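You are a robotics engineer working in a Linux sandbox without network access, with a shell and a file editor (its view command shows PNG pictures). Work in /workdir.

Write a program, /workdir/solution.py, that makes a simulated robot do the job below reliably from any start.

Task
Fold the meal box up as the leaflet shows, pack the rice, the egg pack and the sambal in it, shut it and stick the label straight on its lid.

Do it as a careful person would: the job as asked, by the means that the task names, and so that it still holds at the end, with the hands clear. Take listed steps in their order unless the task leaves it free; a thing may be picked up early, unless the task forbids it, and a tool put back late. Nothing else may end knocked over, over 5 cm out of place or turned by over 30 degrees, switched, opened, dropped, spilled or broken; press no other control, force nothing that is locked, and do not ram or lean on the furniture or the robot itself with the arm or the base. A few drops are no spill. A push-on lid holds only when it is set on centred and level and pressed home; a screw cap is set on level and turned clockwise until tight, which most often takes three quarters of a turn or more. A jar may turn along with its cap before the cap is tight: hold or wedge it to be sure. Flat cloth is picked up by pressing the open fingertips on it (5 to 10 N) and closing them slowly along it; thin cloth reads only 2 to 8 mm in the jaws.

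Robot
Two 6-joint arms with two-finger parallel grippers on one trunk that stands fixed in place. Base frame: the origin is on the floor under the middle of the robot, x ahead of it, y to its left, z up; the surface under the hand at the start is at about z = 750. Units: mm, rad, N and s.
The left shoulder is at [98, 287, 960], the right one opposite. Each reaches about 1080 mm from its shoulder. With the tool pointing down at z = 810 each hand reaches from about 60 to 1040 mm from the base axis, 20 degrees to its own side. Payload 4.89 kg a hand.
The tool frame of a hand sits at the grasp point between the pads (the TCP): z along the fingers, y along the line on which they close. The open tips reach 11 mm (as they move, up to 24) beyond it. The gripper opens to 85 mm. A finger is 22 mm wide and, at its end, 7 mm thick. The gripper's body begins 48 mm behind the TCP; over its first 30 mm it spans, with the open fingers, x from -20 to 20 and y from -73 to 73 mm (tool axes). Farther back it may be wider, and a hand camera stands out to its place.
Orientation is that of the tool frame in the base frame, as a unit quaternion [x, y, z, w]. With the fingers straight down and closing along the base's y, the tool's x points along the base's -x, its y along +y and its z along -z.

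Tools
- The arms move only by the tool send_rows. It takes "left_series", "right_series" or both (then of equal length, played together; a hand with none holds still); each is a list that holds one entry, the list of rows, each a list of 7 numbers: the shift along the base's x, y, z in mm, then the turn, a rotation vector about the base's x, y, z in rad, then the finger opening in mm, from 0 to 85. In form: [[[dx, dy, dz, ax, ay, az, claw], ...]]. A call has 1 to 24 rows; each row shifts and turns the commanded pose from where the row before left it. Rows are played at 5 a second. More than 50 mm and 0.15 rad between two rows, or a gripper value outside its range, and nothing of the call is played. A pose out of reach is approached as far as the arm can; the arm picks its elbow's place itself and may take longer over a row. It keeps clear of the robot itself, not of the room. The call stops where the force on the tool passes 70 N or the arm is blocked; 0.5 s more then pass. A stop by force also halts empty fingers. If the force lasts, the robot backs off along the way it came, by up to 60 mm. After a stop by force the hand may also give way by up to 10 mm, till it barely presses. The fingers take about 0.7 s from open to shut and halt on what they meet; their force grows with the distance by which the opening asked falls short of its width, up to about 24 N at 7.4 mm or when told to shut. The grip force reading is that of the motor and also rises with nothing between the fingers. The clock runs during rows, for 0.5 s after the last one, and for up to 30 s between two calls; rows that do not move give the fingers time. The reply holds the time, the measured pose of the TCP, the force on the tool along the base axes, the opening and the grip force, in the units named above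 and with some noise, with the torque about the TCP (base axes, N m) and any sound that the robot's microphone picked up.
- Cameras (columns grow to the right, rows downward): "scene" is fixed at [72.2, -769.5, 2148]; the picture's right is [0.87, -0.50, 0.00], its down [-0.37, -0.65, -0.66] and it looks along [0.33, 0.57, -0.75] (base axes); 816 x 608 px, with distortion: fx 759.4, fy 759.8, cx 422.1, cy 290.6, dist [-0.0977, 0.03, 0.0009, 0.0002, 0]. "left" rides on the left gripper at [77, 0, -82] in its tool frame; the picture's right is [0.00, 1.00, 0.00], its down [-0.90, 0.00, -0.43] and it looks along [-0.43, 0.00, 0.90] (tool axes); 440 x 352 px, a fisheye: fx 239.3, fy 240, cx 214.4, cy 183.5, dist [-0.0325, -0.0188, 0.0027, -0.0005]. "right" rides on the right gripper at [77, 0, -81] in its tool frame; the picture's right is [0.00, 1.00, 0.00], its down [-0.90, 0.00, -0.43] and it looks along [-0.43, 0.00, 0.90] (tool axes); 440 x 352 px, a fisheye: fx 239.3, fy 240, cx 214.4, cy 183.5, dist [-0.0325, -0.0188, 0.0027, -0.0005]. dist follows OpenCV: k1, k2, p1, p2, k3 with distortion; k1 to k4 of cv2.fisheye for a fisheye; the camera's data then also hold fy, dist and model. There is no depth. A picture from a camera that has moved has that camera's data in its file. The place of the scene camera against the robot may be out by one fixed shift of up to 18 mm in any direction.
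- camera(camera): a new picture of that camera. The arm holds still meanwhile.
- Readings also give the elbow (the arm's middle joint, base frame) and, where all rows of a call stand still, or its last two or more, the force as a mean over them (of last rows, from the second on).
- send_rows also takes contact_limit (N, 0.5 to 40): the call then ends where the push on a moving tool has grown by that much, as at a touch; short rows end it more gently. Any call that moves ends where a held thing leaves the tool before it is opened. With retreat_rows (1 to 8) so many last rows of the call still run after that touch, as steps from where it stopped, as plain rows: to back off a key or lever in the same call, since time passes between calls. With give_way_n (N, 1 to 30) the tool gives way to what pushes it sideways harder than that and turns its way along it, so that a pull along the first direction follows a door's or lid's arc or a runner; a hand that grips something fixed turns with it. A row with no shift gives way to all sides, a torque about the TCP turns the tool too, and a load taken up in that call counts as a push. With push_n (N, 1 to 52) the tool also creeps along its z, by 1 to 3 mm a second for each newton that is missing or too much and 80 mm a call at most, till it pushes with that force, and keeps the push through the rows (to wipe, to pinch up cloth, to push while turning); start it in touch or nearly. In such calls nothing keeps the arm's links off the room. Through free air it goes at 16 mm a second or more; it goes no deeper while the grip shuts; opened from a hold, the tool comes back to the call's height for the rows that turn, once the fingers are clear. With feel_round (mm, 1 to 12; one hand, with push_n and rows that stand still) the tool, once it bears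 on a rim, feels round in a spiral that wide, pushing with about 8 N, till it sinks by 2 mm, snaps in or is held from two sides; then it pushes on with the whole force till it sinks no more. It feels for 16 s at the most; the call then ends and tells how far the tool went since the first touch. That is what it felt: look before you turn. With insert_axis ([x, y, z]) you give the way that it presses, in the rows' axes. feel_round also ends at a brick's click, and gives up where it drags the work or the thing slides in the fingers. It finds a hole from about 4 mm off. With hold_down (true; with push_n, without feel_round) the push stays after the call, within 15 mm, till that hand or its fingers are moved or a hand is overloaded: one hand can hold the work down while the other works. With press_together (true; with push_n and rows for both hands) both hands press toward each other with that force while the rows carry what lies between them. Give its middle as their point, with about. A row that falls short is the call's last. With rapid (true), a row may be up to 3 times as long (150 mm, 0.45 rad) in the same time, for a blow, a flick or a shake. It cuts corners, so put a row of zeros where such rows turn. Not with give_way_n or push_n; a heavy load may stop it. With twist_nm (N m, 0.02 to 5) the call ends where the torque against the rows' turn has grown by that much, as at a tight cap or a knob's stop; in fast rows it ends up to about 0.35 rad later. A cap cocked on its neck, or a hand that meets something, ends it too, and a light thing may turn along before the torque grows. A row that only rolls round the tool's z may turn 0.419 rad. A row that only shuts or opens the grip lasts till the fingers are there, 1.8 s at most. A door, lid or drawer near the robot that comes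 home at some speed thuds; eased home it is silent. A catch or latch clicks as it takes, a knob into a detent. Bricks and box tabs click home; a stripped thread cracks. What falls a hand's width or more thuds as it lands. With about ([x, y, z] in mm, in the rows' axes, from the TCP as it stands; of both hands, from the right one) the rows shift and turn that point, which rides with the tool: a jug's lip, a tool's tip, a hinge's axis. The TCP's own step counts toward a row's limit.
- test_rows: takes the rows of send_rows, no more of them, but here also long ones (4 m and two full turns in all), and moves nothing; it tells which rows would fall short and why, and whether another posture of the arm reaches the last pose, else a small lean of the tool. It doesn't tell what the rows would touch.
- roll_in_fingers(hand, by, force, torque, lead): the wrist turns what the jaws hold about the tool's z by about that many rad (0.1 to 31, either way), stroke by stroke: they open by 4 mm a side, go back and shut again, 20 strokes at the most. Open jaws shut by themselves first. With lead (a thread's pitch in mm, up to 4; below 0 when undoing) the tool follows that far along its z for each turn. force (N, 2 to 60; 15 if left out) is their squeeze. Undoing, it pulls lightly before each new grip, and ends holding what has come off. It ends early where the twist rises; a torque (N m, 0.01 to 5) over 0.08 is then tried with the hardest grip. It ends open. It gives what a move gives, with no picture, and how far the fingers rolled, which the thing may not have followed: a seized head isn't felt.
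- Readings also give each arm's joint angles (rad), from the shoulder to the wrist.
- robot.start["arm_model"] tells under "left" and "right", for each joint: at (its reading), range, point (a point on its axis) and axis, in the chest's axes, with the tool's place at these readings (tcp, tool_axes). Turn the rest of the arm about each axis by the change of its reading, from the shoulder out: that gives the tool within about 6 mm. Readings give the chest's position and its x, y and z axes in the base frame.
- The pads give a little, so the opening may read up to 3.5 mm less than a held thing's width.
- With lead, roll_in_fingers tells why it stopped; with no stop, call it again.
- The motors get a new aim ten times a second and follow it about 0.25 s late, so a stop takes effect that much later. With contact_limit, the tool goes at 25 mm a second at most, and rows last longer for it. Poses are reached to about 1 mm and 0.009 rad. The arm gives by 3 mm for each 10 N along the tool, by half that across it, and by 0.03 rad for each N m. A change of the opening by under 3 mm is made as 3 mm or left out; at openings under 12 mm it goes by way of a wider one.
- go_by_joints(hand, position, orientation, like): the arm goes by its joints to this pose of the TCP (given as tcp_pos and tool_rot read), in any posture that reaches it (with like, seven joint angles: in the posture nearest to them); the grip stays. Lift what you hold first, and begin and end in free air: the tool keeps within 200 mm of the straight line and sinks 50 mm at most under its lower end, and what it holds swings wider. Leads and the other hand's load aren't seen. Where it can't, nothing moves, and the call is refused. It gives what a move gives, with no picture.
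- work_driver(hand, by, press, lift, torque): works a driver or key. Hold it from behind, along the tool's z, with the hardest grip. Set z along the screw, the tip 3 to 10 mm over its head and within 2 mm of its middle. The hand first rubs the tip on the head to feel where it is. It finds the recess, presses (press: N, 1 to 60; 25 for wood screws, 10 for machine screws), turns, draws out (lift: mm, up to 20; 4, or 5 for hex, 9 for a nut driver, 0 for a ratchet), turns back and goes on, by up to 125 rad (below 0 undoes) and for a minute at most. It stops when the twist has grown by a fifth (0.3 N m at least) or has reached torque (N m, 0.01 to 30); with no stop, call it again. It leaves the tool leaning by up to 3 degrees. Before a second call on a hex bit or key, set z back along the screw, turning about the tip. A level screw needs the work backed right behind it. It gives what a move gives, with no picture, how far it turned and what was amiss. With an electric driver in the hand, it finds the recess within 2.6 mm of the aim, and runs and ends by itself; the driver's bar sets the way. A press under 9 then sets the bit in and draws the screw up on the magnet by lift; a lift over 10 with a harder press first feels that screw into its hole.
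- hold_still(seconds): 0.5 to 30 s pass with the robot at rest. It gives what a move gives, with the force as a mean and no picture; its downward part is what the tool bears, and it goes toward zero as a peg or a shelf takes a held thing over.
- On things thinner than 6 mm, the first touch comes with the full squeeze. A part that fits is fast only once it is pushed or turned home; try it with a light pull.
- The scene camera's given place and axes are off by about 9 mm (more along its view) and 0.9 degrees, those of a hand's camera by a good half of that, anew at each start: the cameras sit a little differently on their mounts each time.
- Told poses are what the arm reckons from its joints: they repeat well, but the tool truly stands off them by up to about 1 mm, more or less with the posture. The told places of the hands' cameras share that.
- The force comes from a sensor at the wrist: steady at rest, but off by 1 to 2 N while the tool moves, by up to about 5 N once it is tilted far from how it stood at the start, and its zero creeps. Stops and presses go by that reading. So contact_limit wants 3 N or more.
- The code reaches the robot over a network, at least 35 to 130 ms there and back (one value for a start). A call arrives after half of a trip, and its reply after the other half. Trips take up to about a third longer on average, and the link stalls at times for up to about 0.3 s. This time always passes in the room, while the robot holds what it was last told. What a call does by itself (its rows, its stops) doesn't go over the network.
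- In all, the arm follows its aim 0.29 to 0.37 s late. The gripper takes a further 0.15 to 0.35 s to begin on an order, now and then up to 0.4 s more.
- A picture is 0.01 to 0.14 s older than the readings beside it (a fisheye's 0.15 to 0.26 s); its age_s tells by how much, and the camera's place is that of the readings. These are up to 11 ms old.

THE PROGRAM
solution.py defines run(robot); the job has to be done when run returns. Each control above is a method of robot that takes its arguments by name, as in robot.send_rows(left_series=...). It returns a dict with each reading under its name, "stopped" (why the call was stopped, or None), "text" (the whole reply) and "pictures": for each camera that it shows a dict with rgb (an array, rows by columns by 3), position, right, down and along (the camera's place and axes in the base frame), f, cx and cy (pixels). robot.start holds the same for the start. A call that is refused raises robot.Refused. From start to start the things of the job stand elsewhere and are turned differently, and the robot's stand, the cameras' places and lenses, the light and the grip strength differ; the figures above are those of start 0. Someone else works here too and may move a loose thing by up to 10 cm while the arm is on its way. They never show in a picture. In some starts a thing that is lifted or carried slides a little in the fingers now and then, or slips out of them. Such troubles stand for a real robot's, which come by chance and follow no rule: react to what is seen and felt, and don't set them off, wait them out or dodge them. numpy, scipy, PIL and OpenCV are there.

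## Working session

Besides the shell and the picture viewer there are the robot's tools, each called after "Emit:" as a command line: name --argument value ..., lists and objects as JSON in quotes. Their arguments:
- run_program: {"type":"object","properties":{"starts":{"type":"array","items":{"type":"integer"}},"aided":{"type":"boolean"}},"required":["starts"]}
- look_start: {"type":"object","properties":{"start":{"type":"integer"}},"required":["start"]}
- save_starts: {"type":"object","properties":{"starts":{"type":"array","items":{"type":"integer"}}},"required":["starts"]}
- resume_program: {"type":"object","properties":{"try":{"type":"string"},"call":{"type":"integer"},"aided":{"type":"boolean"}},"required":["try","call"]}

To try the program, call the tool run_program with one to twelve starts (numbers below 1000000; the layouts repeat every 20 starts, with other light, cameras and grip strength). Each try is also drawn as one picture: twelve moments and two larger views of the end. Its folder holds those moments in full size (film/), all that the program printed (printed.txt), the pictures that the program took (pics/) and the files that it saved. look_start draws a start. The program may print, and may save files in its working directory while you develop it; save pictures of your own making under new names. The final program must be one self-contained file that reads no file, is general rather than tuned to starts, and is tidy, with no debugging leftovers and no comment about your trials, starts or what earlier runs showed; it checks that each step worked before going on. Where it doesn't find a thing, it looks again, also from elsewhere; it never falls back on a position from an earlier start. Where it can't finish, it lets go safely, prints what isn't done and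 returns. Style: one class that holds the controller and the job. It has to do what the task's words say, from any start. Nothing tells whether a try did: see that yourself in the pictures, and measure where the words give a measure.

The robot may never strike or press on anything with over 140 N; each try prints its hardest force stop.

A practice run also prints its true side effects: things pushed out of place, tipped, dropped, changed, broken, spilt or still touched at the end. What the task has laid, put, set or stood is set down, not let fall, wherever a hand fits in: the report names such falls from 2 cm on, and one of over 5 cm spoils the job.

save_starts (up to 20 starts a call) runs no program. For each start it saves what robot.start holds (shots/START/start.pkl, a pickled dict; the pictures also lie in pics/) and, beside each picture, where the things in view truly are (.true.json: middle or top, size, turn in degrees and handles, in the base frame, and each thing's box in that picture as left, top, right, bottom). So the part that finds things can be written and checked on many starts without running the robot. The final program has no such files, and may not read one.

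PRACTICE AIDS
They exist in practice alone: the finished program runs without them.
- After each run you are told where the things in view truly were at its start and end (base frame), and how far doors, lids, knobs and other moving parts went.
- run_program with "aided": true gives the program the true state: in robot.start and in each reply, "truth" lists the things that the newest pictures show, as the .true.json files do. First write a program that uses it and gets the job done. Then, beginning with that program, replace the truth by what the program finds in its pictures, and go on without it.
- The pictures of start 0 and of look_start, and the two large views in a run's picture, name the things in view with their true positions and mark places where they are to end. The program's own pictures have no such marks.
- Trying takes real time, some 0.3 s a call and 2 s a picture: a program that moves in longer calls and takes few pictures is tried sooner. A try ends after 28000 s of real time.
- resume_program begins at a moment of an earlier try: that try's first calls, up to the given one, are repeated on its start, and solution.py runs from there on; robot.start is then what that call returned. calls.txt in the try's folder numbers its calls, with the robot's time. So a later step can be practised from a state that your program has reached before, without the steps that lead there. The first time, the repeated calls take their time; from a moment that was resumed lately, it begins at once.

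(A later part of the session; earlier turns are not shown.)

```bash
cd /workdir; sed -n 820,1260p job.py
```

```text
        self.shape['front'] = 19
        self.move({RIGHT: [self.by(RIGHT, [75 * (1 - cos(a)), 0, WALL * sin(a)]) for a in range(3, 49, 3)]})
        self.note('front lift')
        self.withdraw(RIGHT, [-34, 0, -12])
        self.move({RIGHT: [self.at([-147, -120, 90], r)]})
        self.release(LEFT)

    def fold_front(self):
        front = partial(self.before_front, RIGHT)
        self.hold_flat_side(LEFT)
        first = front(19, -10)
        self.move({RIGHT: [self.shifted(first, [10, -170, 130]), self.shifted(first, [0, 0, 70]), first]})
        path = [(19, 3), (26, 3), (33, 3), (41, 2), (50, 1)] + [(a, 0) for a in (60, 70, 80, 90, 100, 110, 120, 131, 141, 150, 158)]
        self.shape.update({'front': 85, 'left front ear': -11, 'right front ear': -11})
        self.move({RIGHT: [front(*p) for p in path]}, step=15)
        self.wait(4)
        self.note('front held')
        self.move({RIGHT: [front(a) for a in (130, 115, 100, 85, 72)]}, step=20)
        self.move({RIGHT: [self.at([-120, 0, 110], tool(90)), self.at([-100, -200, 130], tool(90))]})
        self.release(LEFT)

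    def fold_ears(self, side):
        def ear(end, angle, short=0.0):
            if end > 0:
                r = rot('z', 4 * side) @ tool(0, left=side * np.interp(angle, [0, 110], [47, 55]))
            else:
                r = tool(0, left=side * np.interp(angle, [0, 70], [28, 34]), near=np.interp(angle, [0, 90, 150], [19, 8, -6]))
            along = np.array([-end * sin(angle), side * cos(angle), 0])
            out = np.array([end * cos(angle), side * sin(angle), 0])
            radius, height = np.interp(angle, [0, 90], [44, 37]), np.interp(angle, [60, 130], [14, 19])
            on_wall = np.array([0, side * 95, height]) + radius * along + (CARD / 2 + finger_reach(-out, r) + short) * out
            return self.at([end * HALF_U, 0, 0] + rot('y', 4 * end) @ on_wall, r)

        def clear(point, left, near=0.0):
            return self.at(np.multiply(point, [1, side, 1]), tool(0, left=left * side, near=near))

        self.make_room(HAND[side] + ' ears')
        self.hold_flat_side(-side)
        for name, end, hover, low in ((' back ear', 1, ([108, 185, 110], 25), ([106, 172, 32], 36)),
                                      (' front ear', -1, ([-112, 142, 90], 26, 16), ([-106, 140, 45], 28, 19))):
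            if self.shape[HAND[side] + name] >= 50:
                continue
            self.approach(lambda: {side: [clear(*hover)]})
            self.move({side: [clear(*low), ear(end, 0, 27 + 5 * end)]})
            self.note('at ear')
            self.shape[HAND[side] + name] = 86
            self.move({side: [ear(end, a) for a in (0, 15, 30, 45, 60, 75, 90, 105, 120, 134, 146, 154)]}, step=14)
            self.wait(3)
            self.note('ear held')
            last = ear(end, 70)
            self.move({side: [ear(end, a) for a in (130, 110, 90)]
                       + [last, self.shifted(last, [-5 * end, 18 * side, 25]), clear([-25, 150, 100], 26, 5)]}, step=30)
        self.shape.update(front=78, back=78)
        self.release(-side)

    def stand_walls(self):
        """Pushes the front and back walls upright, so that the ears lie low enough for a side wall to roll over them."""
        front, back = partial(self.before_front, LEFT), partial(self.behind_lid, LEFT)
        self.hold_flat_side(RIGHT)
        first = front(70, -8)
        self.move({LEFT: [self.shifted(first, [-15, 170, 70]), self.shifted(first, [-5, 0, 50]), first]})
        self.move({LEFT: [front(a) for a in (78, 85, 91)]}, rest=4)
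        self.note('front stood')
        last, first = front(72), back(70, lead=-10)
        self.move({LEFT: [front(82), last, self.shifted(last, [0, 0, 50]), self.shifted(last, [0, 250, 90]), self.shifted(first, [0, 90, 10]), first]})
        self.move({LEFT: [back(a) for a in (76, 82, 87, 92)]}, rest=4)
        self.note('back stood')
        self.move({LEFT: [back(a) for a in (87, 81, 74)] + [self.shifted(back(74), [0, 90, 0])]})
        self.shape.update(front=86, back=86)
        self.release(RIGHT)

    def roll_side(self, side):
        """Folds a side flap's end over, raises it over the ears and presses its tabs into the base."""
        def fingertip(s, z, lean, opening, finger):
            r = tool(0, left=lean * side, near=np.interp(lean, [10, 35], [4, 0]))
            return self.at(np.array([0, side * s, z]) + 3.3 * r[:, 2], r, opening, across=finger * side * (opening / 2 + 3.5))

        def pusher(slope, lead=0.0):
            s, z = np.add(chain([WALL, 6.9], [0, slope / 5]), beside(slope, 69.3, 69.3 * sin(slope) - 22, 22))
            return self.at([0, side * (HALF_V + s - lead), max(z, 5)], tool(0, left=22 * side))

        def roller(slope, lean, opening):
            return fingertip(175 + 51 * cos(slope) + 7 * sin(slope), 7 + 51 * sin(slope) - 7 * cos(slope), lean, opening, -1)

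        def lifter(angle, radius, off, lean, opening=50):
            return fingertip(HALF_V + radius * cos(angle) + off * sin(angle), CARD / 2 + radius * sin(angle) - off * cos(angle), lean, opening, 1)

        def astride(z, opening):
            return self.at([0, side * (99.7 - max(opening, 9.5) / 2), z], tool(0, near=15), opening)

        outer, top, inner = (f'{HAND[side]} {part}' for part in ('outer', 'top', 'inner'))
        self.make_room(HAND[side] + ' side')
        start, r = np.array([0, side * 261.5, 3]), tool(45 * side, left=-8 * side, near=5)
        self.approach(lambda: {-side: [self.at([-25, -150 * side, 150], r), self.at([-15, -40 * side, 120], r)],
                               side: [self.at(start + [0, 0, 127], tool())]})
        self.move({-side: [self.at([-3, -28 * side, 6], r)]})
        self.hold(-side, 28)
        if self.shape.get(outer, 0) < 25:
            if self.shape.get(inner, 0) < 8:
                self.move({side: [self.at(start, tool())]}, rest=1)
                self.catch_edge(side, [0, -side, 0], 12)
                self.move({side: [self.by(side, [0, -side * 77 * (1 - cos(a)), 75 * sin(a)]) for a in (2, *range(5, 58, 4))]})
                self.note('side lift')
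                self.withdraw(side, [0, 42 * side, -10])
                self.look(side)
                self.shape[inner] = 20
                self.check({inner: 8})
            self.move({side: [pusher(20, -12)]})
            self.move({side: [pusher(a) for a in (20, 28, 38, 50)]
                       + [roller(*p) for p in ((62, 22, 24), (72, 22, 24), (85, 25, 24), (100, 29, 30), (115, 35, 38), (130, 40, 46))]
                       + [lifter(0, 86, -3.5, 40), lifter(0, 82, -1.9, 40), lifter(0, 78.5, -1.9, 40)]}, step=14)
            self.note('rolled over')
            way = [lifter(*p) for p in ((3, 78, -1, 40), (7, 77.5, 0.5, 42), (12, 76.5, 2.5, 45), (20, 74, 4.6, 48), (32, 71, 4.6, 50))]
        else:
            way = [lifter(30, 115, 4.6, 50, 80), lifter(32, 70, 4.6, 50, 80)]
        self.shape.update({outer: 50, top: 25, inner: 78})
        way += [lifter(angle, radius, 4.6, lean) for angle, radius, lean in ((45, 68, 48), (60, 65, 42), (74, 62, 32), (86, 58, 18), (88, 52, 8))]
        self.move({side: way + [astride(45, 48)]}, step=14)
        self.note('raised')
        self.let_go(-side)
        self.move({-side: [self.by(-side, [-10, -20 * side, 90]), self.by(-side, [-30, -150 * side, 140])]})
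        way = [astride(*p) for p in ((39, 42), (33, 36), (29, 31), (26, 26), (23, 21), (21, 16), (19, 12), (17, 8), (14, 8), (11, 8))]
        locked = any(self.press_tabs(side, first) for first in (way, way[::-1][2:7] + way[4:], way[::-1][2:7] + way[4:]))
        self.withdraw(side, [0, 0, 22], 50)
        self.move({side: [self.by(side, [-10, 0, 80])]})
        if not locked:
            raise RuntimeError('the tabs do not click home')
        self.shape.update({f'{HAND[side]} {part}': 90 for part in ('outer', 'top', 'inner', 'front ear', 'back ear')}, front=88.5, back=90)

    def press_tabs(self, side, way):
        """Squeezes a rolled side wall together and presses it down; tells whether its tabs click."""
        self.move({side: way})
        self.note('down')
        heard = self.state['text']
        self.push(side, [0, 0, -1], 52, rows=13)
        if 'click' not in heard + self.state['text']:
            self.send({side: [[0, 0, -0.7 * (row < 5), 0, 0, 0, self.grip[side]] for row in range(11)]})
            self.aim[side] = self.pose(side)
        self.note('pressed')
        return 'click' in heard + self.state['text']

    # ---------------------------------------------------------------- packing
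    def in_box(self, pose):
        return pose is not None and gap(np.zeros((1, 2)), pose[None], (self.box, (HALF_U, HALF_V)))[0] < 0

    def look_into_box(self, name):
        self.move({LEFT: [self.at([-25, 0, 230], tool(), 85)]})
        self.locate()
        return self.in_box(recognise(self.views[:1], name, self.box[:3] + [0, 0, CARD], 130))

    def pack(self, name):
        width, near, u, side = FOOD[name]

        def holding(foot, axes, opening, back=0.0):
            r = axes @ tool(near=near)
            return foot + axes @ [0, 0, 7] - r[:, 2] * (tip_length(width) + back), r, opening

        def grasp(pose, height=0.0, opening=width + 18):
            turn = pose[3] if side else self.board[0][3]
            return holding(pose[:3] + [0, 0, height + TABLE - self.box[2]], rot('z', (turn + 100) % 180 - 100), opening)

        def inside(opening, shift=(0, 0, 0), back=0.0):
            foot = self.origin + self.axes @ np.add([u, v, CARD + 1 + width / 2 * sin(tilt)], shift)
            return holding(foot, self.axes @ rot('x', tilt * side), opening, back)

        self.make_room('packing')
        if self.look_into_box(name):
            return
        food = self.hunt(LEFT, name, BOARD)
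        self.move({LEFT: [grasp(food, 190, 85)]})
        for height in (70, 30):
            food[2] = self.box[2] + BOARD * (gap(np.zeros((1, 2)), food[None], self.board)[0] < 0)
            self.move({LEFT: [grasp(food, height)]}, rest=1)
            before, food = food, recognise(self.look(LEFT), name, food[:3], 150)
            self.note(f'F{name}')
            if food is None or np.linalg.norm((food - before)[:2]) > height / 3:
                raise RuntimeError(f'the {name} has been moved')
        if self.move({LEFT: [grasp(food, 20), grasp(food)]}, rest=1, contact_limit=4):
            raise RuntimeError(f'a finger meets something beside the {name}')
        self.note('at ' + name)
        self.move({LEFT: [grasp(food, opening=0)]}, rest=1)
        self.note('gripped')
        tilt = 22 * abs(side)
        v = side * (31 + width / 2 * cos(tilt)) if side else -11
        try:
            self.check_grip(name)
            self.move({LEFT: [self.by(LEFT, [0, 0, 110]), inside(0, [-25 - u, 230 - v, 110])]})
            self.locate()
            self.move({LEFT: [inside(0, [-25 - u, 90 - v, 110]), inside(0, [-10, -12 * side, 100])]})
            self.check_grip(name)
            self.move({LEFT: [inside(0, [0, -10 * side, 15]), (*inside(0), 4)]}, rest=1, contact_limit=6)
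            self.note('placed')
            if self.tip(LEFT)[2] > 50:
                raise RuntimeError(f'the {name} does not go into the box')
        except self.troubles:
            self.put_back(grasp(food, opening=0), width)
            raise
        self.move({LEFT: [(self.aim[LEFT][0] - self.aim[LEFT][1][:, 2] * 0, self.aim[LEFT][1], width + 6)]}, rest=1)
        self.move({LEFT: [(*inside(width + 6, back=30), 10), inside(width + 6, [-20, 0, 95], 30), self.at([-40, 0, 190], tool(), 85)]})
        self.note('packed')
        if not self.look_into_box(name):
            raise RuntimeError(f'the {name} does not show in the box')

    def check_grip(self, name):
        if abs(self.opening(LEFT) + 1 - FOOD[name][0]) > 5:
            raise RuntimeError(f'the {name} is not held well')

    def put_back(self, grasp, width):
        """Sets down what the left hand may still hold where it was taken from."""
        if self.opening(LEFT) > 15:
            if np.linalg.norm(self.pose(LEFT)[0] - grasp[0]) > 20:
                self.move({LEFT: [self.by(LEFT, [0, 0, max(120 - self.tip(LEFT)[2], 0)]), self.shifted(grasp, [0, 0, 110])]})
                self.move({LEFT: [grasp]}, contact_limit=5)
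            self.move({LEFT: [self.by(LEFT, [0, 0, 0], min(max(self.opening(LEFT), width) + 15, 85))]}, rest=1)

    # ---------------------------------------------------------------- shutting
    def take_tuck(self, side):
        r = tool(-90 * side, near=-2)
        self.approach(lambda: {side: [self.at([50, 190 * side, 290], r, 85), self.at([68, 0, 290], r, 85)]})
        self.move({side: [self.at([65, 0, 232], r, 85)]})
        self.move({side: [self.by(side, [0, 0, 0], 0)]}, rest=1)
        self.hold(side, 8)

    def hold_right_wall(self):
        r = tool(90, left=-18)
        self.approach(lambda: {RIGHT: [self.at([0, -150, 130], r, 40)]})
        self.move({RIGHT: [self.at([0, -103, 82], r, 40)]})
        self.hold(RIGHT, 20)

    def fold_wing(self, side):
        r = rot('z', 4 * side) @ tool(0, left=side * 60)

        def wing(angle, short=0.0):
            along = np.array([-sin(angle), side * cos(angle), 0])
            out = np.array([cos(angle), side * sin(angle), 0])
            radius = np.interp(angle, [0, 90], [48, 42])
            return self.at([63, side * 86.9, 135] + radius * along + (CARD / 2 + finger_reach(-out, r) + short) * out, r)

        self.take_tuck(-side)
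        first = wing(0, 15)
        self.move({side: [self.shifted(first, [-60, 110 * side, 50]), self.shifted(first, [0, 60 * side, 20]), first]})
        self.shape[HAND[side] + ' wing'] = 86
        self.move({side: [wing(a) for a in (0, 15, 30, 45, 60, 75, 90, 105, 120, 134, 144, 150)]}, step=14)
        self.note('wing')
        self.wait(3)
        self.move({side: [wing(a) for a in (130, 110, 90, 70)] + [self.shifted(wing(70), [-20, 70 * side, 20])]}, step=30)
        self.leave_tuck(-side)

    def fold_tuck(self):
        """Turns the pinched tuck flap about its crease."""
        def turned(angle, back=0.0, opening=0):
            turn = self.axes @ rot('y', -angle) @ self.axes.T
            return crease + self.axes @ [angle / 8, 0, 0] + turn @ (p - crease - back * r[:, 2]), turn @ r, opening

        self.hold_right_wall()
        self.take_tuck(LEFT)
        p, r = self.pose(LEFT)
        crease = self.origin + self.axes @ [self.tip(LEFT)[0], 0, 190]
        self.shape['tuck'] = 46
        self.move({LEFT: [turned(a) for a in range(8, 81, 8)]})
        self.note('tuck')
        self.wait(3)
        self.move({LEFT: [turned(a) for a in (72, 64, 56, 48)]})
        self.move({LEFT: [turned(48, 0, 40)]}, rest=1)
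        self.move({LEFT: [turned(48, 55, 40), self.at([0, 190, 280], tool(-90), 85)]})
        self.let_go(RIGHT)

    def shut_lid(self):
        """Pulls the tuck flap down, brings the lid over with the flap bent in, and presses it home."""
        def contacts(lid, tuck, along_lid, along_tuck):
            """Where the fingertips touch the outsides of the lid and of the tuck flap, in the side view."""
            crease = np.array([HALF_U - 117.5 * sin(lid), 74.3 + 117.5 * cos(lid)])
            a = lid + tuck
            return (crease + along_lid * np.array([sin(lid), -cos(lid)]) + 4.6 * np.array([cos(lid), sin(lid)]),
                    crease + along_tuck * np.array([-sin(a), cos(a)]) + 4.6 * np.array([cos(a), sin(a)]))

        def jaws(point, near, opening, finger):
            r = tool(-90, near=near)
            return self.at(np.array([point[0], 15, point[1]]) + 3.3 * r[:, 2], r, opening, across=finger * (opening / 2 + 3.3))

        def astride(lid, tuck):
            back, front = contacts(lid, tuck, 30 + (lid > 4) * lid / 7, 45 - (lid > 4) * lid / 20)
            d = back - front
            return jaws(back, np.degrees(np.arctan2(d[1], d[0])), np.hypot(*d) - 6.6, 1)

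        self.hold_right_wall()
        over = self.shifted(jaws(contacts(0, 44, 0, 50)[1], 0, 50, -1), [0, 0, 25])
        self.approach(lambda: {LEFT: [self.at([30, 190, 280], tool(-90), 50), self.shifted(over, [0, 0, 20])]})
        self.shape.update(lid=55, tuck=65)
        for way in ([over] + [jaws(contacts(lid, tuck, 0, 49)[1], 0, 50, -1) for lid, tuck in ((0, 46), (4, 58), (7, 70), (7, 82))],
                    [jaws(contacts(lid, tuck, 0, 47)[1], -5, 48, -1) for lid, tuck in ((6, 93), (4, 104))] + [astride(4, 116)],
                    [astride(lid, 116) for lid in range(10, 65, 6)],
                    [jaws(contacts(lid, 0, along, 0)[0], near, 42, 1) for lid, along, near in ((67, 30, 20), (71, 24, 12), (77, 24, 5), (84, 25, 0), (90, 26, 0))]):
            self.move({LEFT: way}, step=14)
            self.note('lid')
        for force in (10, 22):
            self.push(LEFT, [0, 0, -1], force, rows=10)
            self.note('lid pressed')
            if self.tip(LEFT)[2] < LID_TOP - 1:
                self.shape.update({'lid': 91, 'tuck': 90, 'left wing': 90, 'right wing': 90})
                break
        self.withdraw(LEFT, [0, 0, 60])
        self.let_go(RIGHT)

    # ---------------------------------------------------------------- labelling
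    def see_label(self, views, label):
        band = recognise(views, 'label', placed([BAND, 0, 0], label), 160)
        if band is None:
            raise RuntimeError('the label has been moved')
        return self.label_pose(band)

    def peel_label(self):
        """Takes the label off the feeder by a corner; its free third bends up about a line 15 mm before its middle."""
        def over(point, r, opening=85):
            return placed(point, label) + [0, 0, TABLE - self.box[2]], rot('z', label[3]) @ r, opening

        def pinch(angle, opening=0, shift=(0, 0, 0)):
            r = tool(90, near=90 - angle)
            return over(np.add([-15.3, -35, 0], shift) - r[:, 2] * (PINCH + tip_length(0)), r, opening)

        label, views = self.label_pose(self.hunt(RIGHT, 'label', FEEDER)), []
        for point, r in (([10, 0, 110], tool()), ([0, -20, 70], tool(70, near=10))):
            self.move({RIGHT: [over(point, r)]}, rest=1)
            views = self.look(RIGHT) + views
            label = self.see_label(views, label)
        self.note('Flabel')
        self.move({RIGHT: [pinch(62, 36, (-20, 0, 35))]}, rest=1)
        if np.linalg.norm(self.see_label(self.look(RIGHT), label) - label) > 9:
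            raise RuntimeError('the label has been moved')
        self.move({RIGHT: [pinch(62, 36, (-20, 0, -16)), (*pinch(62, 36, (-2.5, 0, -16)), 7), (*pinch(62, 36), 5)]}, rest=1)
        self.note('scooped')
        self.move({RIGHT: [pinch(62)]}, rest=2)
        self.note('pinched')
        self.move({RIGHT: [pinch(a) for a in range(66, 91, 6)]}, rest=1)
        self.note('turned')
        self.move({RIGHT: [pinch(90, shift=(3, 0, 15))]}, step=2, rest=1)
        self.move({RIGHT: [pinch(90, shift=(20, 0, 100))]}, step=20)
        self.note('peeled')

    def band_on_lid(self, name, height):
        """How far the label's red band is, in the left picture, from its place on the lid (ahead, left, turn); None if it does not show."""
        place = placed([BAND, LABEL_V, height], self.box)
        band = recognise(self.views[:1], name, place, 75, self.box[3] + np.arange(66, 115, 6))
        return None if band is None else np.append(((band[:3] - place) @ self.axes)[:2], band[3] - self.box[3] - 90)

    def stick_label(self):
        """Sets the label's far edge on the lid, lays it down from there and presses it on."""
        def pinch(slope, opening=0, shift=(0, 0, 0)):
            r = tool(90, near=90 - LAY)
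            corner = np.add([46 - 61.3 * cos(slope), -35, 61.3 * sin(slope)], shift) - PINCH * r[:, 2]
            p, r, _ = self.at([0, LABEL_V, LID_TOP] + rot('z', 2.5) @ corner + [-1, 1.5, 0], rot('z', 2.5) @ r)
            return p, r, opening

        self.peel_label()
        r = tool(-90, left=15)
        self.move({RIGHT: [pinch(LAY, shift=(0, -60, 60))]})
        self.approach(lambda: {RIGHT: [pinch(LAY, shift=(0, 0, 25))], LEFT: [self.at([50, 20, 190], r, 85)]})
        hanging = self.band_on_lid('hanging label', LID_TOP + 18)
        self.note(f'over lid {hanging}')
        self.move({RIGHT: [pinch(a) for a in (LAY, 30, 25, 20, 15, 10, 5, 1)]}, step=4, rest=1)
        self.note('laid')
        self.move({LEFT: [self.at([15, LABEL_V, LID_TOP + 30], r, 24), self.at([15, LABEL_V, LID_TOP + 3], r, 24)]})
        self.push(LEFT, [0, 0, -1], 8, hold_down=True)
        self.move({RIGHT: [pinch(1, 8)]}, rest=2)
        self.move({RIGHT: [pinch(1, 8, (-25, 0, 10))]}, step=3)
        self.note('out')
        self.move({RIGHT: [self.by(RIGHT, [-12, 0, 25]), self.overlook(RIGHT)]})
        self.withdraw(LEFT, [0, 0, 15])
        for u in (30, 0, -30):
            for opening in (0, 60):
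                self.move({LEFT: [self.by(LEFT, [0, 0, 8])] + [self.at([u, LABEL_V, LID_TOP + z], tool(), opening) for z in (12, 2)]})
                self.push(LEFT, [0, 0, -1], 8, rows=6)
        self.move({LEFT: [self.by(LEFT, [0, 0, 40]), self.at([20, LABEL_V, 190], tool(), 85)]}, rest=1)
        self.locate()
        off = self.band_on_lid('label', LID_TOP)
        self.note(f'labelled {off}')
        if off is None:
            raise RuntimeError('the label does not show on the lid')
        print(f'The label lies {np.hypot(*off[:2]):.0f} mm and {abs(off[2]):.1f} degrees from its place.')

    # ---------------------------------------------------------------- the job
    def check(self, least):
        """Fails unless the last pictures show each of these creases bent at least that far."""
        short = {panel: angle for panel in least for angle in [self.gauge(panel)] if angle < least[panel]}
        self.shape.update(short)
        if short:
            raise RuntimeError(', '.join(f'the {panel} stands at {angle:.0f} degrees' for panel, angle in short.items()))

    def ensure(self, name, step, least):
        """Does a step till it has worked, four times at the most; tells whether it has."""
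        for _ in range(4):
            try:
                try:
                    step()
                except self.troubles:
                    self.stand_clear()
                    if not least:
                        raise
                    self.note('aborted')
                self.stand_off()
                self.check(least)
                self.note('done ' + name)
                return True
            except self.troubles as trouble:
                print(f'Trouble ({name}): {trouble}')
        return False

    def steps(self):
        """Name, action, and the least angles of the creases afterwards."""
        yield 'find the things', self.survey, {}
        yield 'lift the back wall', self.lift_back, {'back': 18}
        yield 'fold the back wall', self.fold_back, {'back': 72}
        yield 'lift the front wall', self.lift_front, {'front': 8}
        yield 'fold the front wall', self.fold_front, {'front': 70}
        for side in (RIGHT, LEFT):
            yield f'fold the {HAND[side]} ears', partial(self.fold_ears, side), {f'{HAND[side]} {end} ear': 50 for end in ('back', 'front')}
        yield 'stand the walls upright', self.stand_walls, {'front': 79, 'back': 80}
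        for side in HAND:
            yield f'lock the {HAND[side]} wall', partial(self.roll_side, side), {HAND[side] + ' outer': 80}
        for name in FOOD:
            yield f'pack the {name}', partial(self.pack, name), {}
        for side in HAND:
            yield f'fold the {HAND[side]} wing', partial(self.fold_wing, side), {HAND[side] + ' wing': 55}
        yield 'fold the tuck flap', self.fold_tuck, {'tuck': 25}
        yield 'shut the lid', self.shut_lid, {'lid': 84}
        yield 'stick the label on', self.stick_label, {}

    def work(self):
        steps = list(self.steps())
        while steps and self.ensure(*steps[0]):
            steps.pop(0)
        print('Not done: ' + '; '.join(step[0] for step in steps) + '.' if steps else 'The box is packed, shut and labelled.')


def run(robot):
    Job(robot).work()
```

```bash
cd /workdir; cat dev.py; echo ------; cat t2.py; echo ------; cat fake.py; echo -----; cat lib.py; echo ----; cat tools.py; echo ----; cat ds.py
```

```text
import numpy as np, time
from job import *
from lib import SH
np.set_printoptions(precision=1,suppress=True,linewidth=200)
import pickle
class Tape:
    """records calls; on a resume, serves the first n calls from an earlier try's tape"""
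    def __init__(s,robot,tr=None,n=0):
        s.r=robot; s.Refused=robot.Refused; s.n=n; s._n=0
        s.tape=pickle.load(open(f'/workdir/runs/{tr}/tape.pkl','rb'))[:n+1] if tr else [('start',{},robot.start)]
        s.start=s.tape[0][2]
    @property
    def live(s): return s._n>=s.n
    def __getattr__(s,name):
        def call(**kw):
            s._n+=1
            if s._n<=s.n:
                nm,k,r=s.tape[s._n]
                if nm!=name: raise RuntimeError(f'tape mismatch at {s._n}: {nm} vs {name}')
                return r
            r=getattr(s.r,name)(**kw); s.tape.append((name,kw,r)); return r
        return call
    def save(s): pickle.dump(s.tape,open('tape.pkl','wb'))
class Dev(Job):
    def __init__(s,robot):
        super().__init__(robot); s.t0=time.time(); s.truth={}; s.last={}; s.tag='start'; s.shots=[]; s.eat(s.state); s.known=dict(s.truth); s.true_box(); s.first_x=s.origin[0]; s.things()
    def log(s,t):
        with open('log.txt','a') as f: f.write(t+'\n')
    def eat(s,r):
        s.truth={t['name']:t for t in r.get('truth',[])}
    def true_box(s):
        b=s.truth.get('meal box')
        if not b: return None
        old=s.origin; s.origin=np.array([b['centre'][0],b['centre'][1],750.]); s.axes=rot('z',b['yaw']+90)
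        return np.linalg.norm(s.origin-old)
    def look(s):
        shot=dict(tag=s.tag,n=s.robot._n,shape=dict(s.shape),origin=s.origin,axes=s.axes,state={k:v for k,v in s.state.items() if k not in('pictures','truth','arm_model')},pics={})
        T={}
        for c in ('left','right'):
            shot['pics'][c]=s.pic(c); T.update(s.truth)
        s.truth=T; shot['truth']=T; s.known.update(T); s.shots.append(shot)
    def locate(s):
        s.look()
        if 'meal box' not in s.truth: T=s.truth; s.pic(); s.truth={**T,**s.truth}
        return s.true_box() or 0
    def things(s):
        T=s.truth; L=T['label']; s.feeder=(np.array(L['centre'])+rot('z',L['yaw'])@[0,25,0],L['yaw'],(60,71)); s.feeder_foot=(np.array(L['centre'])+rot('z',L['yaw'])@[0,41,0],L['yaw'],(60,55))
        s.board=(sum(np.array(T[k]['centre']) for k in('rice','egg pack','sambal'))/3,T['rice']['yaw'],(62,138))
    def find_food(s,n):
        t=s.known[n]; return np.array([*t['centre'][:2],t['foot_top_z'][0]]),t['yaw']
    def find_label(s):
        t=s.known['label']; return np.array(t['centre']),t['yaw']+90
    def pic(s,c='scene'):
        r=s.robot.camera(camera=c); s.eat(r); return r['pictures'][c]
    def send(s,rows,**o):
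        st=super().send(rows,**o); s.eat(s.state)
        x=[l for l in s.state['text'].split('\n') if not l.startswith(('left','right','chest','clock','stopped: None','stops so')) and l.strip()]
        if x and getattr(s.robot,'live',1): s.log('     >> '+str(x))
        return st
    def wait(s,t): super().wait(t); s.eat(s.state)
    def note(s,tag):
        s.tag=tag; o=f'{tag} #{s.robot._n} t={s.state["clock"]}'
        for h in HAND:
            cur=np.r_[s.tip(h),s.read(h,'force')]
            if np.abs(cur-s.last.get(h,cur+9)).max()<1.5: continue
            s.last[h]=cur; o+=f' |{HAND[h][0]} {s.tip(h)} F{s.axes.T@s.read(h,"force")} w{s.read(h,"gripper_width"):.0f}'
        now={SH[n]:t['now'] for n,t in s.truth.items() if n in SH}
        a=' '.join(f'{k}={v:.0f}' for k,v in now.items() if abs(v-s.last.get(k,0))>0.9)
        s.last.update({k:v for k,v in now.items() if abs(v-s.last.get(k,0))>0.9})
        b=s.truth.get('meal box')
        if b:
            d=s.axes.T@(np.array(b['centre'])-s.origin-[0,0,1]); y=b['yaw']+90-np.degrees(np.arctan2(s.axes[1,0],s.axes[0,0]))
            if np.abs(d).max()>1.1 or abs(y)>0.5 or b['tilt']: a+=f" box{d} yaw{y:.0f} tilt{b['tilt']}"
        for n in ('rice','egg pack','sambal','label'):
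            t=s.truth.get(n)
            if t:
                cur=np.r_[t['centre'],t['yaw'],t['tilt']]
                if np.abs(cur-s.last.setdefault(n,cur)).max()>0.9: s.last[n]=cur; a+=f" {n[:4]}{s.axes.T@(np.array(t['centre'])-s.origin)} y{t['yaw']-np.degrees(np.arctan2(s.axes[1,0],s.axes[0,0])):.0f} t{t['tilt']}"
        import re
        if getattr(s.robot,'live',1): s.log(re.sub(r' +',' ',o+' | '+a).replace('[ ','['))

def drive(robot,body,cls=None,tr=None,n=0):
    import traceback
    t=Tape(robot,tr,n); d=(cls or Dev)(t)
    try: body(d)
    except Exception: d.log(traceback.format_exc()); print('EXC at',d.tag,traceback.format_exc()[-200:])
    finally:
        t.save(); pickle.dump(d.shots,open('shots.pkl','wb')); print('last:',d.tag,'real',round(time.time()-d.t0))
------
from fake import *
from dev import *
import sys,os
from scipy.spatial import cKDTree
from multiprocessing import Pool
NM={'back':'B','front':'F','lid':'lid','tuck':'tuck'}
for s_,k in(('left','L'),('right','R')):
    for a,b in(('front ear','fe'),('back ear','be'),('outer','out'),('top','top'),('inner','in'),('wing','wing')): NM[f'{s_} {a}']=k+b
class D(Dev):
    def note(s,t): s.tag=t
    def look(s): pass
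    def locate(s):
        if not s.origin[0]: s.true_box()
        return 0
    def slide_box(s,p):
        if p: s.slides=getattr(s,'slides',[])+[p[1].astype(int).tolist()]
        super().slide_box(p)
    def fold_back(s,side): s.bh=(side,[round(s.wing_trouble(x)) for x in (1,-1)],getattr(s,'turns',0)); super().fold_back(side)
    def turn_blank(s):
        super().turn_blank(); s.turns=getattr(s,'turns',0)+1
        c=s.origin+s.axes@[70,0,0]; c=c+s.axes@[-19,0,0]; s.axes=s.axes@rot('z',11); s.origin=c-s.axes@[70,0,0]
def boxd(P,c,yaw,half):
    q=np.abs((P-c)@rot('z',yaw))-half
    return (np.linalg.norm(np.maximum(q,0),axis=1)+np.minimum(q.max(1),0)).min()
def links(a,q):
    p,R,A,P=a.fk(q); W=p-242*R[:,2]; E2=P[2]+A[2]*((P[1]-P[2])@A[2])
    segs=[('fore',P[2],P[3],48),('w1',P[3],P[4],44),('w2',P[4]+(P[4]-W)*0.0,W,44),('elb',P[2],E2,62),('upper',P[1],E2,58)]
    return [(n,np.linspace(x,y,int(np.linalg.norm(y-x)/20)+2),r) for n,x,y,r in segs]
def one(n):
    f=Fake(n); d=D(f); f.job=d; d.work(); T=f.T; seen={}
    L=T['label']; fe=(np.array(L['centre'])+rot('z',L['yaw'])@[0,41,-38],L['yaw'],np.array([60,55,37]))
    bo=(np.array([*d.board[0][:2],765]),d.board[1],np.array([60,138,15]))
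    cur={}; prev=None
    for i,L in enumerate(f.log):
        h=L['h']; a=f.arm[h]; m=np.minimum(L['q']-a.rng[:,0],a.rng[:,1]-L['q']); out=[]
        if L['e']>1.5 or L['er']>1: out.append(('reach',-round(L['e'])))
        if m.min()<0.15: out.append((f'limit{m.argmin()}',round(m.min(),2)))
        if L['q'][2]>2.67: out.append(('elbow',-round(L['q'][2],2)))
        if L['sv']<0.1: out.append(('sing',round(L['sv'],2)))
        C=np.vstack([c[::3] for k,c in model.cloud(round(L['g']),6.0).items()])@L['R'].T+L['p']; K=links(a,L['q'])
        if L['tag'] not in('at rice','at egg pack','at sambal','gripped','placed','packed','rolled'):
            v=boxd(C,*bo)
            if v<8: out.append(('board',round(v)))
        v=boxd(C,*fe)
        if v<8 and L['tag'] not in('scooped','pinched','turned','peel','lid shut'): out.append(('feeder',round(v)))
        for nm,Q,r in K:
            z=Q[:,2].min()-750
            if z<95: out.append((nm+'_z',round(z)))
            v=boxd(Q,*fe)-r
            if v<15: out.append((nm+'_feeder',round(v)))
        cur[h]=(C,K)
        if len(cur)==2 and (i+1==len(f.log) or f.log[i+1]['h']==h or h=='right'):
            A=[np.vstack([cur[x][0][::2]]+[k[1] for k in cur[x][1]]) for x in cur]; Rr=[np.concatenate([0*cur[x][0][::2,0]]+[0*k[1][:,0]+k[2] for k in cur[x][1]]) for x in cur]
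            from scipy.spatial.distance import cdist
            v=(cdist(A[0],A[1])-Rr[0][:,None]-Rr[1][None]).min()
            if v<4: out.append(('arms',round(v)))
        if os.environ.get('GEO'):
            p=L['B'].T@(L['p']-L['o']); R=L['B'].T@L['R']; pan=model.panels(**{NM[k]:v for k,v in L['shape'].items()})
            for dd,part,pn in model.clear(p,R,L['g'],pan,3):
                if part[:3] not in('pad','bac'): out.append((part+'/'+pn,dd))
            for nm,Q,r in K:
                for pn,(Rk,t,poly) in pan.items():
                    v=model.pdist((Q-L['o'])@L['B'],Rk,t,poly).min()-r
                    if v<10: out.append((nm+'/'+pn,round(v)))
        for k,v in out:
            key=f"{L['tag']}>{h[0]}:{k}"; seen[key]=min(float(v),seen.get(key,1e9))
    return f"{n} t={round(f.clock)} calls={f._n} back={d.bh} {getattr(d,'slides',None)}\n    "+'; '.join(f'{k} {v:g}' for k,v in seen.items())
if __name__=='__main__':
    with Pool(2) as p:
        for r in p.imap(one,[int(a) for a in sys.argv[1:]] or range(20)): print(r,flush=True)
------
"""Kinematic stand-in for the robot: checks reach, joint limits and clearances offline."""
import numpy as np
from scipy.spatial.transform import Rotation as Rot
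import tools, model
class Fake:
    class Refused(Exception): pass
    def __init__(s,n,check=True):
        s.start=tools.start(n); s.T=tools.truth(n); s.start['truth']=list(s.T.values()); s._n=0; s.clock=0; s.job=None; s.log=[]; s.check=check
        s.arm={h:model.Arm(s.start['arm_model'][h]) for h in('left','right')}
        s.cmd={h:[np.array(s.start[h+'_tcp_pos'],float),Rot.from_quat(s.start[h+'_tool_rot']).as_matrix(),85] for h in s.arm}
    def reply(s):
        r=dict(s.start); s._n+=1; r['clock']=round(s.clock,1); r['text']=''; r['stopped']=None
        for h,(p,R,g) in s.cmd.items():
            r[h+'_tcp_pos']=p.copy(); r[h+'_tool_rot']=Rot.from_matrix(R).as_quat(); r[h+'_gripper_width']=g
        return r
    def send_rows(s,left_series=None,right_series=None,push_n=None,insert_axis=None,**o):
        S={h:x[0] for h,x in(('left',left_series),('right',right_series)) if x}
        N=len(list(S.values())[0]); assert N<=24
        for i in range(N):
            for h,rows in S.items():
                r=np.array(rows[i]); c=s.cmd[h]; k=3 if o.get('rapid') else 1
                assert np.linalg.norm(r[:3])<=50*k and np.linalg.norm(r[3:6])<=0.15*k,r
                c[0]=c[0]+r[:3]; c[1]=Rot.from_rotvec(r[3:6]).as_matrix()@c[1]; c[2]=r[6]
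                if push_n and insert_axis and i==0: c[0]=c[0]+np.array(insert_axis)*(3.2 if insert_axis[2] else 6.8)
                a=s.arm[h]; q,e,er,sv=a.ik(c[0],c[1]); dq=np.abs(q-a.q).max(); a.q=q
                s.log.append(dict(n=s._n+1,h=h,p=c[0],R=c[1],g=c[2],q=q,e=e,er=er,sv=sv,dq=dq,shape=dict(s.job.shape),o=s.job.origin,B=s.job.axes,tag=getattr(s.job,'tag','')))
        s.clock+=0.2*N+0.65
        return s.reply()
    def hold_still(s,seconds): s.clock+=seconds+0.15; return s.reply()
    def camera(s,camera): s._n+=1; return dict(pictures={camera:None},truth=s.start['truth'])
def report(f,geo=True,lim=6):
    seen={}
    for L in f.log:
        a=f.arm[L['h']]; m=np.minimum(L['q']-a.rng[:,0],a.rng[:,1]-L['q']); out=[]
        if L['e']>1.5 or L['er']>1: out.append(('reach',-round(L['e'])))
        if m.min()<0.1: out.append((f'limit{m.argmin()}',round(m.min(),2)))
        if L['sv']<0.12: out.append(('sing',round(L['sv'],2)))
        if geo:
            p=L['B'].T@(L['p']-L['o']); R=L['B'].T@L['R']
            for d,part,pan in model.clear(p,R,L['g'],model.panels(**L['shape']),lim):
                if part[:3] not in('pad','bac'): out.append((part+'/'+pan,d))
        for k,v in out:
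            key=(L['n'],L['tag'],L['h'][0],k); seen[key]=min(v,seen.get(key,1e9))
    return seen
-----
import numpy as np, time, cv2
from scipy.spatial.transform import Rotation as Rot, Slerp
np.set_printoptions(precision=1,suppress=True,linewidth=200)
DOWN=Rot.from_quat([0,1,0,0]).as_matrix()
def Rz(a): return Rot.from_euler('z',a,degrees=True).as_matrix()
def Ry(a): return Rot.from_euler('y',a,degrees=True).as_matrix()
def Rx(a): return Rot.from_euler('x',a,degrees=True).as_matrix()
def unit(v): v=np.array(v,float); return v/np.linalg.norm(v)
SH={'meal box front wall':'F','meal box back wall':'B','meal box lid':'lid','meal box tuck flap':'tuck'}
for s in ('left','right'):
    for k,n in (('front ear','fe'),('back ear','be'),('outer wall','out'),('wall top','top'),('inner wall','in'),('lid wing','wing')):
        SH[f'meal box {s} {k}']=s[0].upper()+n
class Dev:
    def __init__(s,r):
        s.r=r; s.st=r.start; s.cmd={}; s.g={}; s.t0=time.time()
        for h in ('left','right'):
            s.sync(h); s.g[h]=float(np.clip(s.st[h+'_gripper_width'],0,85))
        s.box()
    def sync(s,h): s.cmd[h]=s.pose(h)
    def pose(s,h): return np.array(s.st[h+'_tcp_pos'],float),Rot.from_quat(s.st[h+'_tool_rot']).as_matrix()
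    def thing(s,n):
        for t in s.st.get('truth',[]):
            if t['name']==n: return t
    def box(s):
        b=s.thing('meal box')
        if b: s.o=np.array([b['centre'][0],b['centre'][1],750.]); s.B=Rz(b['yaw']+90)
    def P(s,u,v=None,z=None): return s.o+s.B@np.array(u if v is None else [u,v,z],float)
    def tip(s,h,L=24):
        p,R=s.pose(h); return s.B.T@(p+R[:,2]*L-s.o)
    def T(s,p,R,g=None,at=(0,0,24)):
        """pose with tool point `at` on box point p, orientation R in the box frame"""
        R=s.B@R; return (s.P(p)-R@np.array(at,float),R,g)
    def rows(s,h,way,step,turn):
        p0,R0=s.cmd[h]; g=s.g[h]; segs=[]
        for p,R,gg in way:
            d=p-p0; w=Rot.from_matrix(R@R0.T).as_rotvec(); g=g if gg is None else gg
            segs.append((d,w,g,int(max(1,np.ceil(np.linalg.norm(d)/step),np.ceil(np.linalg.norm(w)/turn)))))
            p0,R0=p,R
        return segs
    def move(s,step=45,turn=0.14,still=0,left=None,right=None,**kw):
        ways={h:(w if isinstance(w,list) else [w]) for h,w in (('left',left),('right',right)) if w is not None}
        segs={h:s.rows(h,w,step,turn) for h,w in ways.items()}
        if len(segs)==2 and len(segs['left'])==len(segs['right']):
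            ns=[max(a[3],b[3]) for a,b in zip(segs['left'],segs['right'])]
            segs={h:[x[:3]+(n,) for x,n in zip(v,ns)] for h,v in segs.items()}
        rows={h:[[float(x) for x in list(d/n)+list(w/n)+[g]] for d,w,g,n in v for _ in range(n)] for h,v in segs.items()}
        N=max(len(r) for r in rows.values())+still
        for h,r in rows.items(): r+=[[0]*6+[r[-1][6]]]*(N-len(r))
        for i in range(0,N,24):
            s.st=s.r.send_rows(**{h+'_series':[r[i:i+24]] for h,r in rows.items()},**kw)
            if s.st['stopped']:
                if 'contact_limit' not in kw: print('   stopped:',s.st['stopped'])
                break
        for h,w in ways.items():
            s.g[h]=rows[h][-1][6]
            if s.st['stopped'] or 'push_n' in kw or 'give_way_n' in kw: s.sync(h)
            else:
                s.cmd[h]=w[-1][:2]
                e=np.linalg.norm(s.pose(h)[0]-w[-1][0])
                if e>8: print('   off by',h,s.pose(h)[0]-w[-1][0],[l for l in s.st['text'].split('\n') if not l.startswith(('left','right','chest','clock'))])
        return s.st['stopped']
    def rel(s,h,d,g=None):
        p,R=s.cmd[h]; return (p+s.B@np.array(d,float),R,g)
    def press(s,h,n,rows=4,**kw):
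        s.st=s.r.send_rows(**{h+'_series':[[[0]*6+[s.g[h]]]*rows]},push_n=n,**kw); s.sync(h)
    def free(s,h,d):
        s.move(**{h:s.rel(h,d)},still=2); s.sync(h)
    def land(s,h,p,R,n,g=0,at=(0,0,24),**kw):
        s.move(**{h:s.T([p[0],p[1],p[2]+7],R,g,at)})
        s.move(**{h:s.T([p[0],p[1],p[2]-8],R,g,at)},contact_limit=3,step=1.5)
        s.press(h,n,rows=7,insert_axis=[0,0,-1],**kw)
    def pic(s,c='scene'):
        r=s.r.camera(camera=c); s.st=dict(s.st)
        if 'truth' in r: s.st['truth']=r['truth']
        return r['pictures'][c]
    def wait(s,t): s.st=s.r.hold_still(seconds=t)
    def show(s,tag,hs=('left','right')):
        o=f'{tag} #{s.r._n} t={s.st["clock"]}'
        for h in hs: o+=f' | {h[0]} {s.tip(h)} F{s.B.T@np.array(s.st[h+"_force"])} w{s.st[h+"_gripper_width"]}'
        a=' '.join(f"{SH[t['name']]}={t['now']:.0f}" for t in s.st.get('truth',[]) if t['name'] in SH and abs(t['now'])>0.5)
        b=s.thing('meal box')
        if b:
            d=s.B.T@(np.array(b['centre'])-s.o); a+=f" box{d} yaw{b['yaw']+90-np.degrees(np.arctan2(s.B[1,0],s.B[0,0])):.0f} tilt{b['tilt']}"
        x=[l for l in s.st['text'].split('\n') if not l.startswith(('left','right','chest','clock','stopped','stops so')) and l.strip()]
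        print(o,'|',a,x if x else '')
----
import json,pickle,numpy as np,cv2
def truth(n):
    d={}
    for c in ('scene','left','right'):
        for t in json.load(open(f'shots/{n}/pics/000_{c}.true.json'))['things']:
            d.setdefault(t['name'],t)
    return d
def start(n): return pickle.load(open(f'shots/{n}/start.pkl','rb'))
def project(cam,P):
    P=np.asarray(P,float); d=P-np.array(cam['position'])
    x=d@np.array(cam['right']); y=d@np.array(cam['down']); z=d@np.array(cam['along'])
    k=cam['dist']
    if cam['model']=='fisheye':
        r=np.hypot(x,y)+1e-9; t=np.arctan2(r,z)
        td=t*(1+k[0]*t**2+k[1]*t**4+k[2]*t**6+k[3]*t**8)
        u=td*x/r; v=td*y/r
    else:
        a=x/z;b=y/z;r2=a*a+b*b
        g=1+k[0]*r2+k[1]*r2**2+k[4]*r2**3
        u=a*g+2*k[2]*a*b+k[3]*(r2+2*a*a); v=b*g+k[2]*(r2+2*b*b)+2*k[3]*a*b
    return np.stack([cam['f']*u+cam['cx'],cam['fy']*v+cam['cy']],-1)
def load(f):
    c=json.load(open(f.replace('.png','.json'))); c['bgr']=cv2.imread(f); return c
def rect(cam,o,ex,ey,w,h,s=1.0,img=None):
    u,v=np.meshgrid(np.arange(int(w*s))/s,np.arange(int(h*s))/s)
    P=np.array(o,float)+u[...,None]*np.array(ex)+v[...,None]*np.array(ey)
    m=project(cam,P).astype(np.float32)
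    return cv2.remap(cam['bgr'] if img is None else img,m[...,0],m[...,1],cv2.INTER_CUBIC)
def grid(ims,n):
    ims=list(ims); ims+=[ims[0]*0]*(-len(ims)%n)
    return np.vstack([np.hstack(ims[i:i+n]) for i in range(0,len(ims),n)])
def sheet(run,cams=('left','right'),n=3,k=1.0,sel=None,flip=True,out='v/a.png'):
    import glob,os
    fs=[f for f in sorted(glob.glob(f'runs/{run}*/pics/*.png')) if f[:-4].split('_')[-1] in cams]
    if sel is not None: fs=fs[sel] if isinstance(sel,slice) else [fs[i] for i in sel]
    ims=[]
    for f in fs:
        a=cv2.resize(cv2.imread(f),None,fx=k,fy=k,interpolation=cv2.INTER_CUBIC)
        if flip and 'scene' not in f: a=np.ascontiguousarray(a[::-1,::-1])
        cv2.putText(a,os.path.basename(f)[:-4],(4,16),0,0.5,(0,255,255),1); ims.append(a)
    cv2.imwrite(out,grid(ims,n))
def crops(run,cam,box,k=3,n=4,sel=None,out='v/a.png'):
    import glob,os
    fs=[f for f in sorted(glob.glob(f'runs/{run}*/pics/*_{cam}.png'))]
    if sel is not None: fs=fs[sel]
    ims=[]
    for f in fs:
        a=cv2.imread(f)
        if cam!='scene': a=a[::-1,::-1]
        a=a[box[1]:box[3],box[0]:box[2]]
        a=(255*(a/255.)**0.6).astype(np.uint8)
        a=cv2.resize(np.ascontiguousarray(a),None,fx=k,fy=k,interpolation=cv2.INTER_CUBIC); cv2.putText(a,os.path.basename(f)[:-4],(4,16),0,0.5,(0,255,255),1); ims.append(a)
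    cv2.imwrite(out,grid(ims,n))
----
import pickle,numpy as np,cv2,glob
from tools import grid
np.set_printoptions(precision=1,suppress=True,linewidth=200)
def shots(r): return pickle.load(open(f'/workdir/runs/{r}/shots.pkl','rb'))
def show(ims,n=4,k=1.0,out='v/a.png'):
    o=[]
    for t,a in ims:
        a=cv2.resize(np.ascontiguousarray(a[::-1,::-1,::-1]),None,fx=k,fy=k,interpolation=cv2.INTER_AREA if k<1 else cv2.INTER_CUBIC)
        cv2.putText(a,t,(4,14),0,0.45,(0,255,255),1); o.append(a)
    cv2.imwrite(out,grid(o,n))
```

```bash
cd /workdir; df -h . | tail -1; du -sh runs; ls runs | wc -l; grep -n -i "click\|^pressed\|^down" runs/054_start13/log.txt runs/054_start1/log.txt runs/054_start14/log.txt | cut -c1-260; tail -5 runs/054_start13/log.txt | cut -c1-300; ls runs/054_start1 runs/054_start1/pics | head -20; du -sh runs/054_start1/*
```

```text
/dev/vda        252G  4.2G   77G   6% /
2.7G	runs
71
runs/054_start13/log.txt:55:down #194 t=297.4 |l [0.8 96.6 15.4] F[-3.6 4. 11.2] w9 | Lout=90 Lin=121 Ltop=59 box[0.8 1.2 0. ] yaw-0 tilt0
runs/054_start13/log.txt:56:pressed #195 t=300.1 |l [1.2 95.8 11.9] F[-8.3 2.9 42.4] w9 | Lin=118 Ltop=62
runs/054_start13/log.txt:70:down #231 t=351.8 |r [1.3 -94.9 14.1] F[-1.8 -2. 6.7] w9 | Rout=90 Rin=120 Rtop=60 Lin=73
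runs/054_start13/log.txt:71:pressed #232 t=354.4 |r [1.7 -94.2 10.7] F[-8. -6.7 46.5] w9 | Rin=112 Rtop=68
runs/054_start1/log.txt:53:down #183 t=302.4 |l [1.1 95.6 13.1] F[-0.9 2.7 6.1] w9 | Lout=90 Lin=120 Ltop=60
runs/054_start1/log.txt:54:     >> ['heard: click, click']
runs/054_start1/log.txt:55:pressed #184 t=305.2 |l [1.3 95. 8. ] F[-4.5 2.8 43.8] w10 | Lin=88 Ltop=92 F=88 B=88 box[-1. -0.2 1. ] yaw-0 tilt1
runs/054_start1/log.txt:67:down #209 t=349.2 |r [0.4 -93.5 14.5] F[1. 0.9 8.1] w9 | Rin=120 Rtop=60
runs/054_start1/log.txt:68:     >> ['heard: click, click']
runs/054_start1/log.txt:69:pressed #210 t=351.9 |r [0.6 -93.8 7.9] F[-6.2 -3.1 42.8] w9 | Rin=88 Rtop=92 F=89 B=89 Ltop=91 box[0.8 1.2 1. ] yaw-0 tilt1
runs/054_start14/log.txt:53:down #183 t=296.8 |l [1. 95.8 14.4] F[0.4 1.7 6. ] w10 | Lout=90 Lin=121 Ltop=59 B=86
runs/054_start14/log.txt:54:     >> ['heard: click, click', 'stopped in row 5 (left hand): the held thing left the tool; the commanded pose is now the measured one']
runs/054_start14/log.txt:55:pressed #184 t=298.3 |l [0.7 96. 9.1] F[-1.8 1. 4.2] w10 | Lin=90 Ltop=90 F=88 B=88
runs/054_start14/log.txt:67:down #209 t=340.2 |r [0.6 -95.1 14.3] F[-0.6 -0.2 8.5] w9 | Rin=120 Rtop=60
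runs/054_start14/log.txt:68:     >> ['heard: click, click']
runs/054_start14/log.txt:69:pressed #210 t=342.9 |r [0.8 -95.1 7.5] F[-3.6 -3.5 44.9] w10 | Rin=88 Rtop=93 F=89 B=89 box[-1. 0. 1.] yaw0 tilt1
out #377 t=552.5 |l [15.4 -21. 82.2] F[-0.8 -2.3 7.8] w65 |r [-54.1 -55.4 97.1] F[-4.7 -1.6 -0.7] w8 | F=92 Rfe=88 B=90 Rbe=87 Lbe=87 Lout=46 Lin=70 box[-8.7 -7. 61. ] yaw2 tilt90 rice[-65.9 31. 10. ] y-4 t0 samb[-34.1 -99.3 9. ] y65 t0 labe[7.1 -33.3 111. ] y-88 t4
     >> ['stopped in row 2 (left hand): the held thing left the tool; the commanded pose is now the measured one']
     >> ['stopped in row 3 (left hand): the held thing left the tool; the commanded pose is now the measured one']
     >> ['stopped in row 3 (left hand): the held thing left the tool; the commanded pose is now the measured one']
labelled #395 t=583.4 |l [-0.2 0.2 210.7] F[-0.9 0. -0.2] w85 |r [-10.2 -239.9 230. ] F[-0.9 0.2 0.9] w85 | Lfe=89 Rout=43 Lout=49 Rin=70 Rbe=84 box[66.9 17.3 58. ] yaw12 tilt72 labe[65.2 -8.6 113. ] y-78 t16
runs/054_start1:
calls.txt
film
film.png
log.txt
pics
printed.txt
shots.pkl
solution.py
tape.pkl

runs/054_start1/pics:
000_left.json
000_left.png
000_right.json
000_right.png
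000_scene.json
000_scene.png
003_left.json
003_left.png
8.0K	runs/054_start1/calls.txt
2.6M	runs/054_start1/film
1.3M	runs/054_start1/film.png
12K	runs/054_start1/log.txt
31M	runs/054_start1/pics
4.0K	runs/054_start1/printed.txt
59M	runs/054_start1/shots.pkl
4.0K	runs/054_start1/solution.py
62M	runs/054_start1/tape.pkl
```

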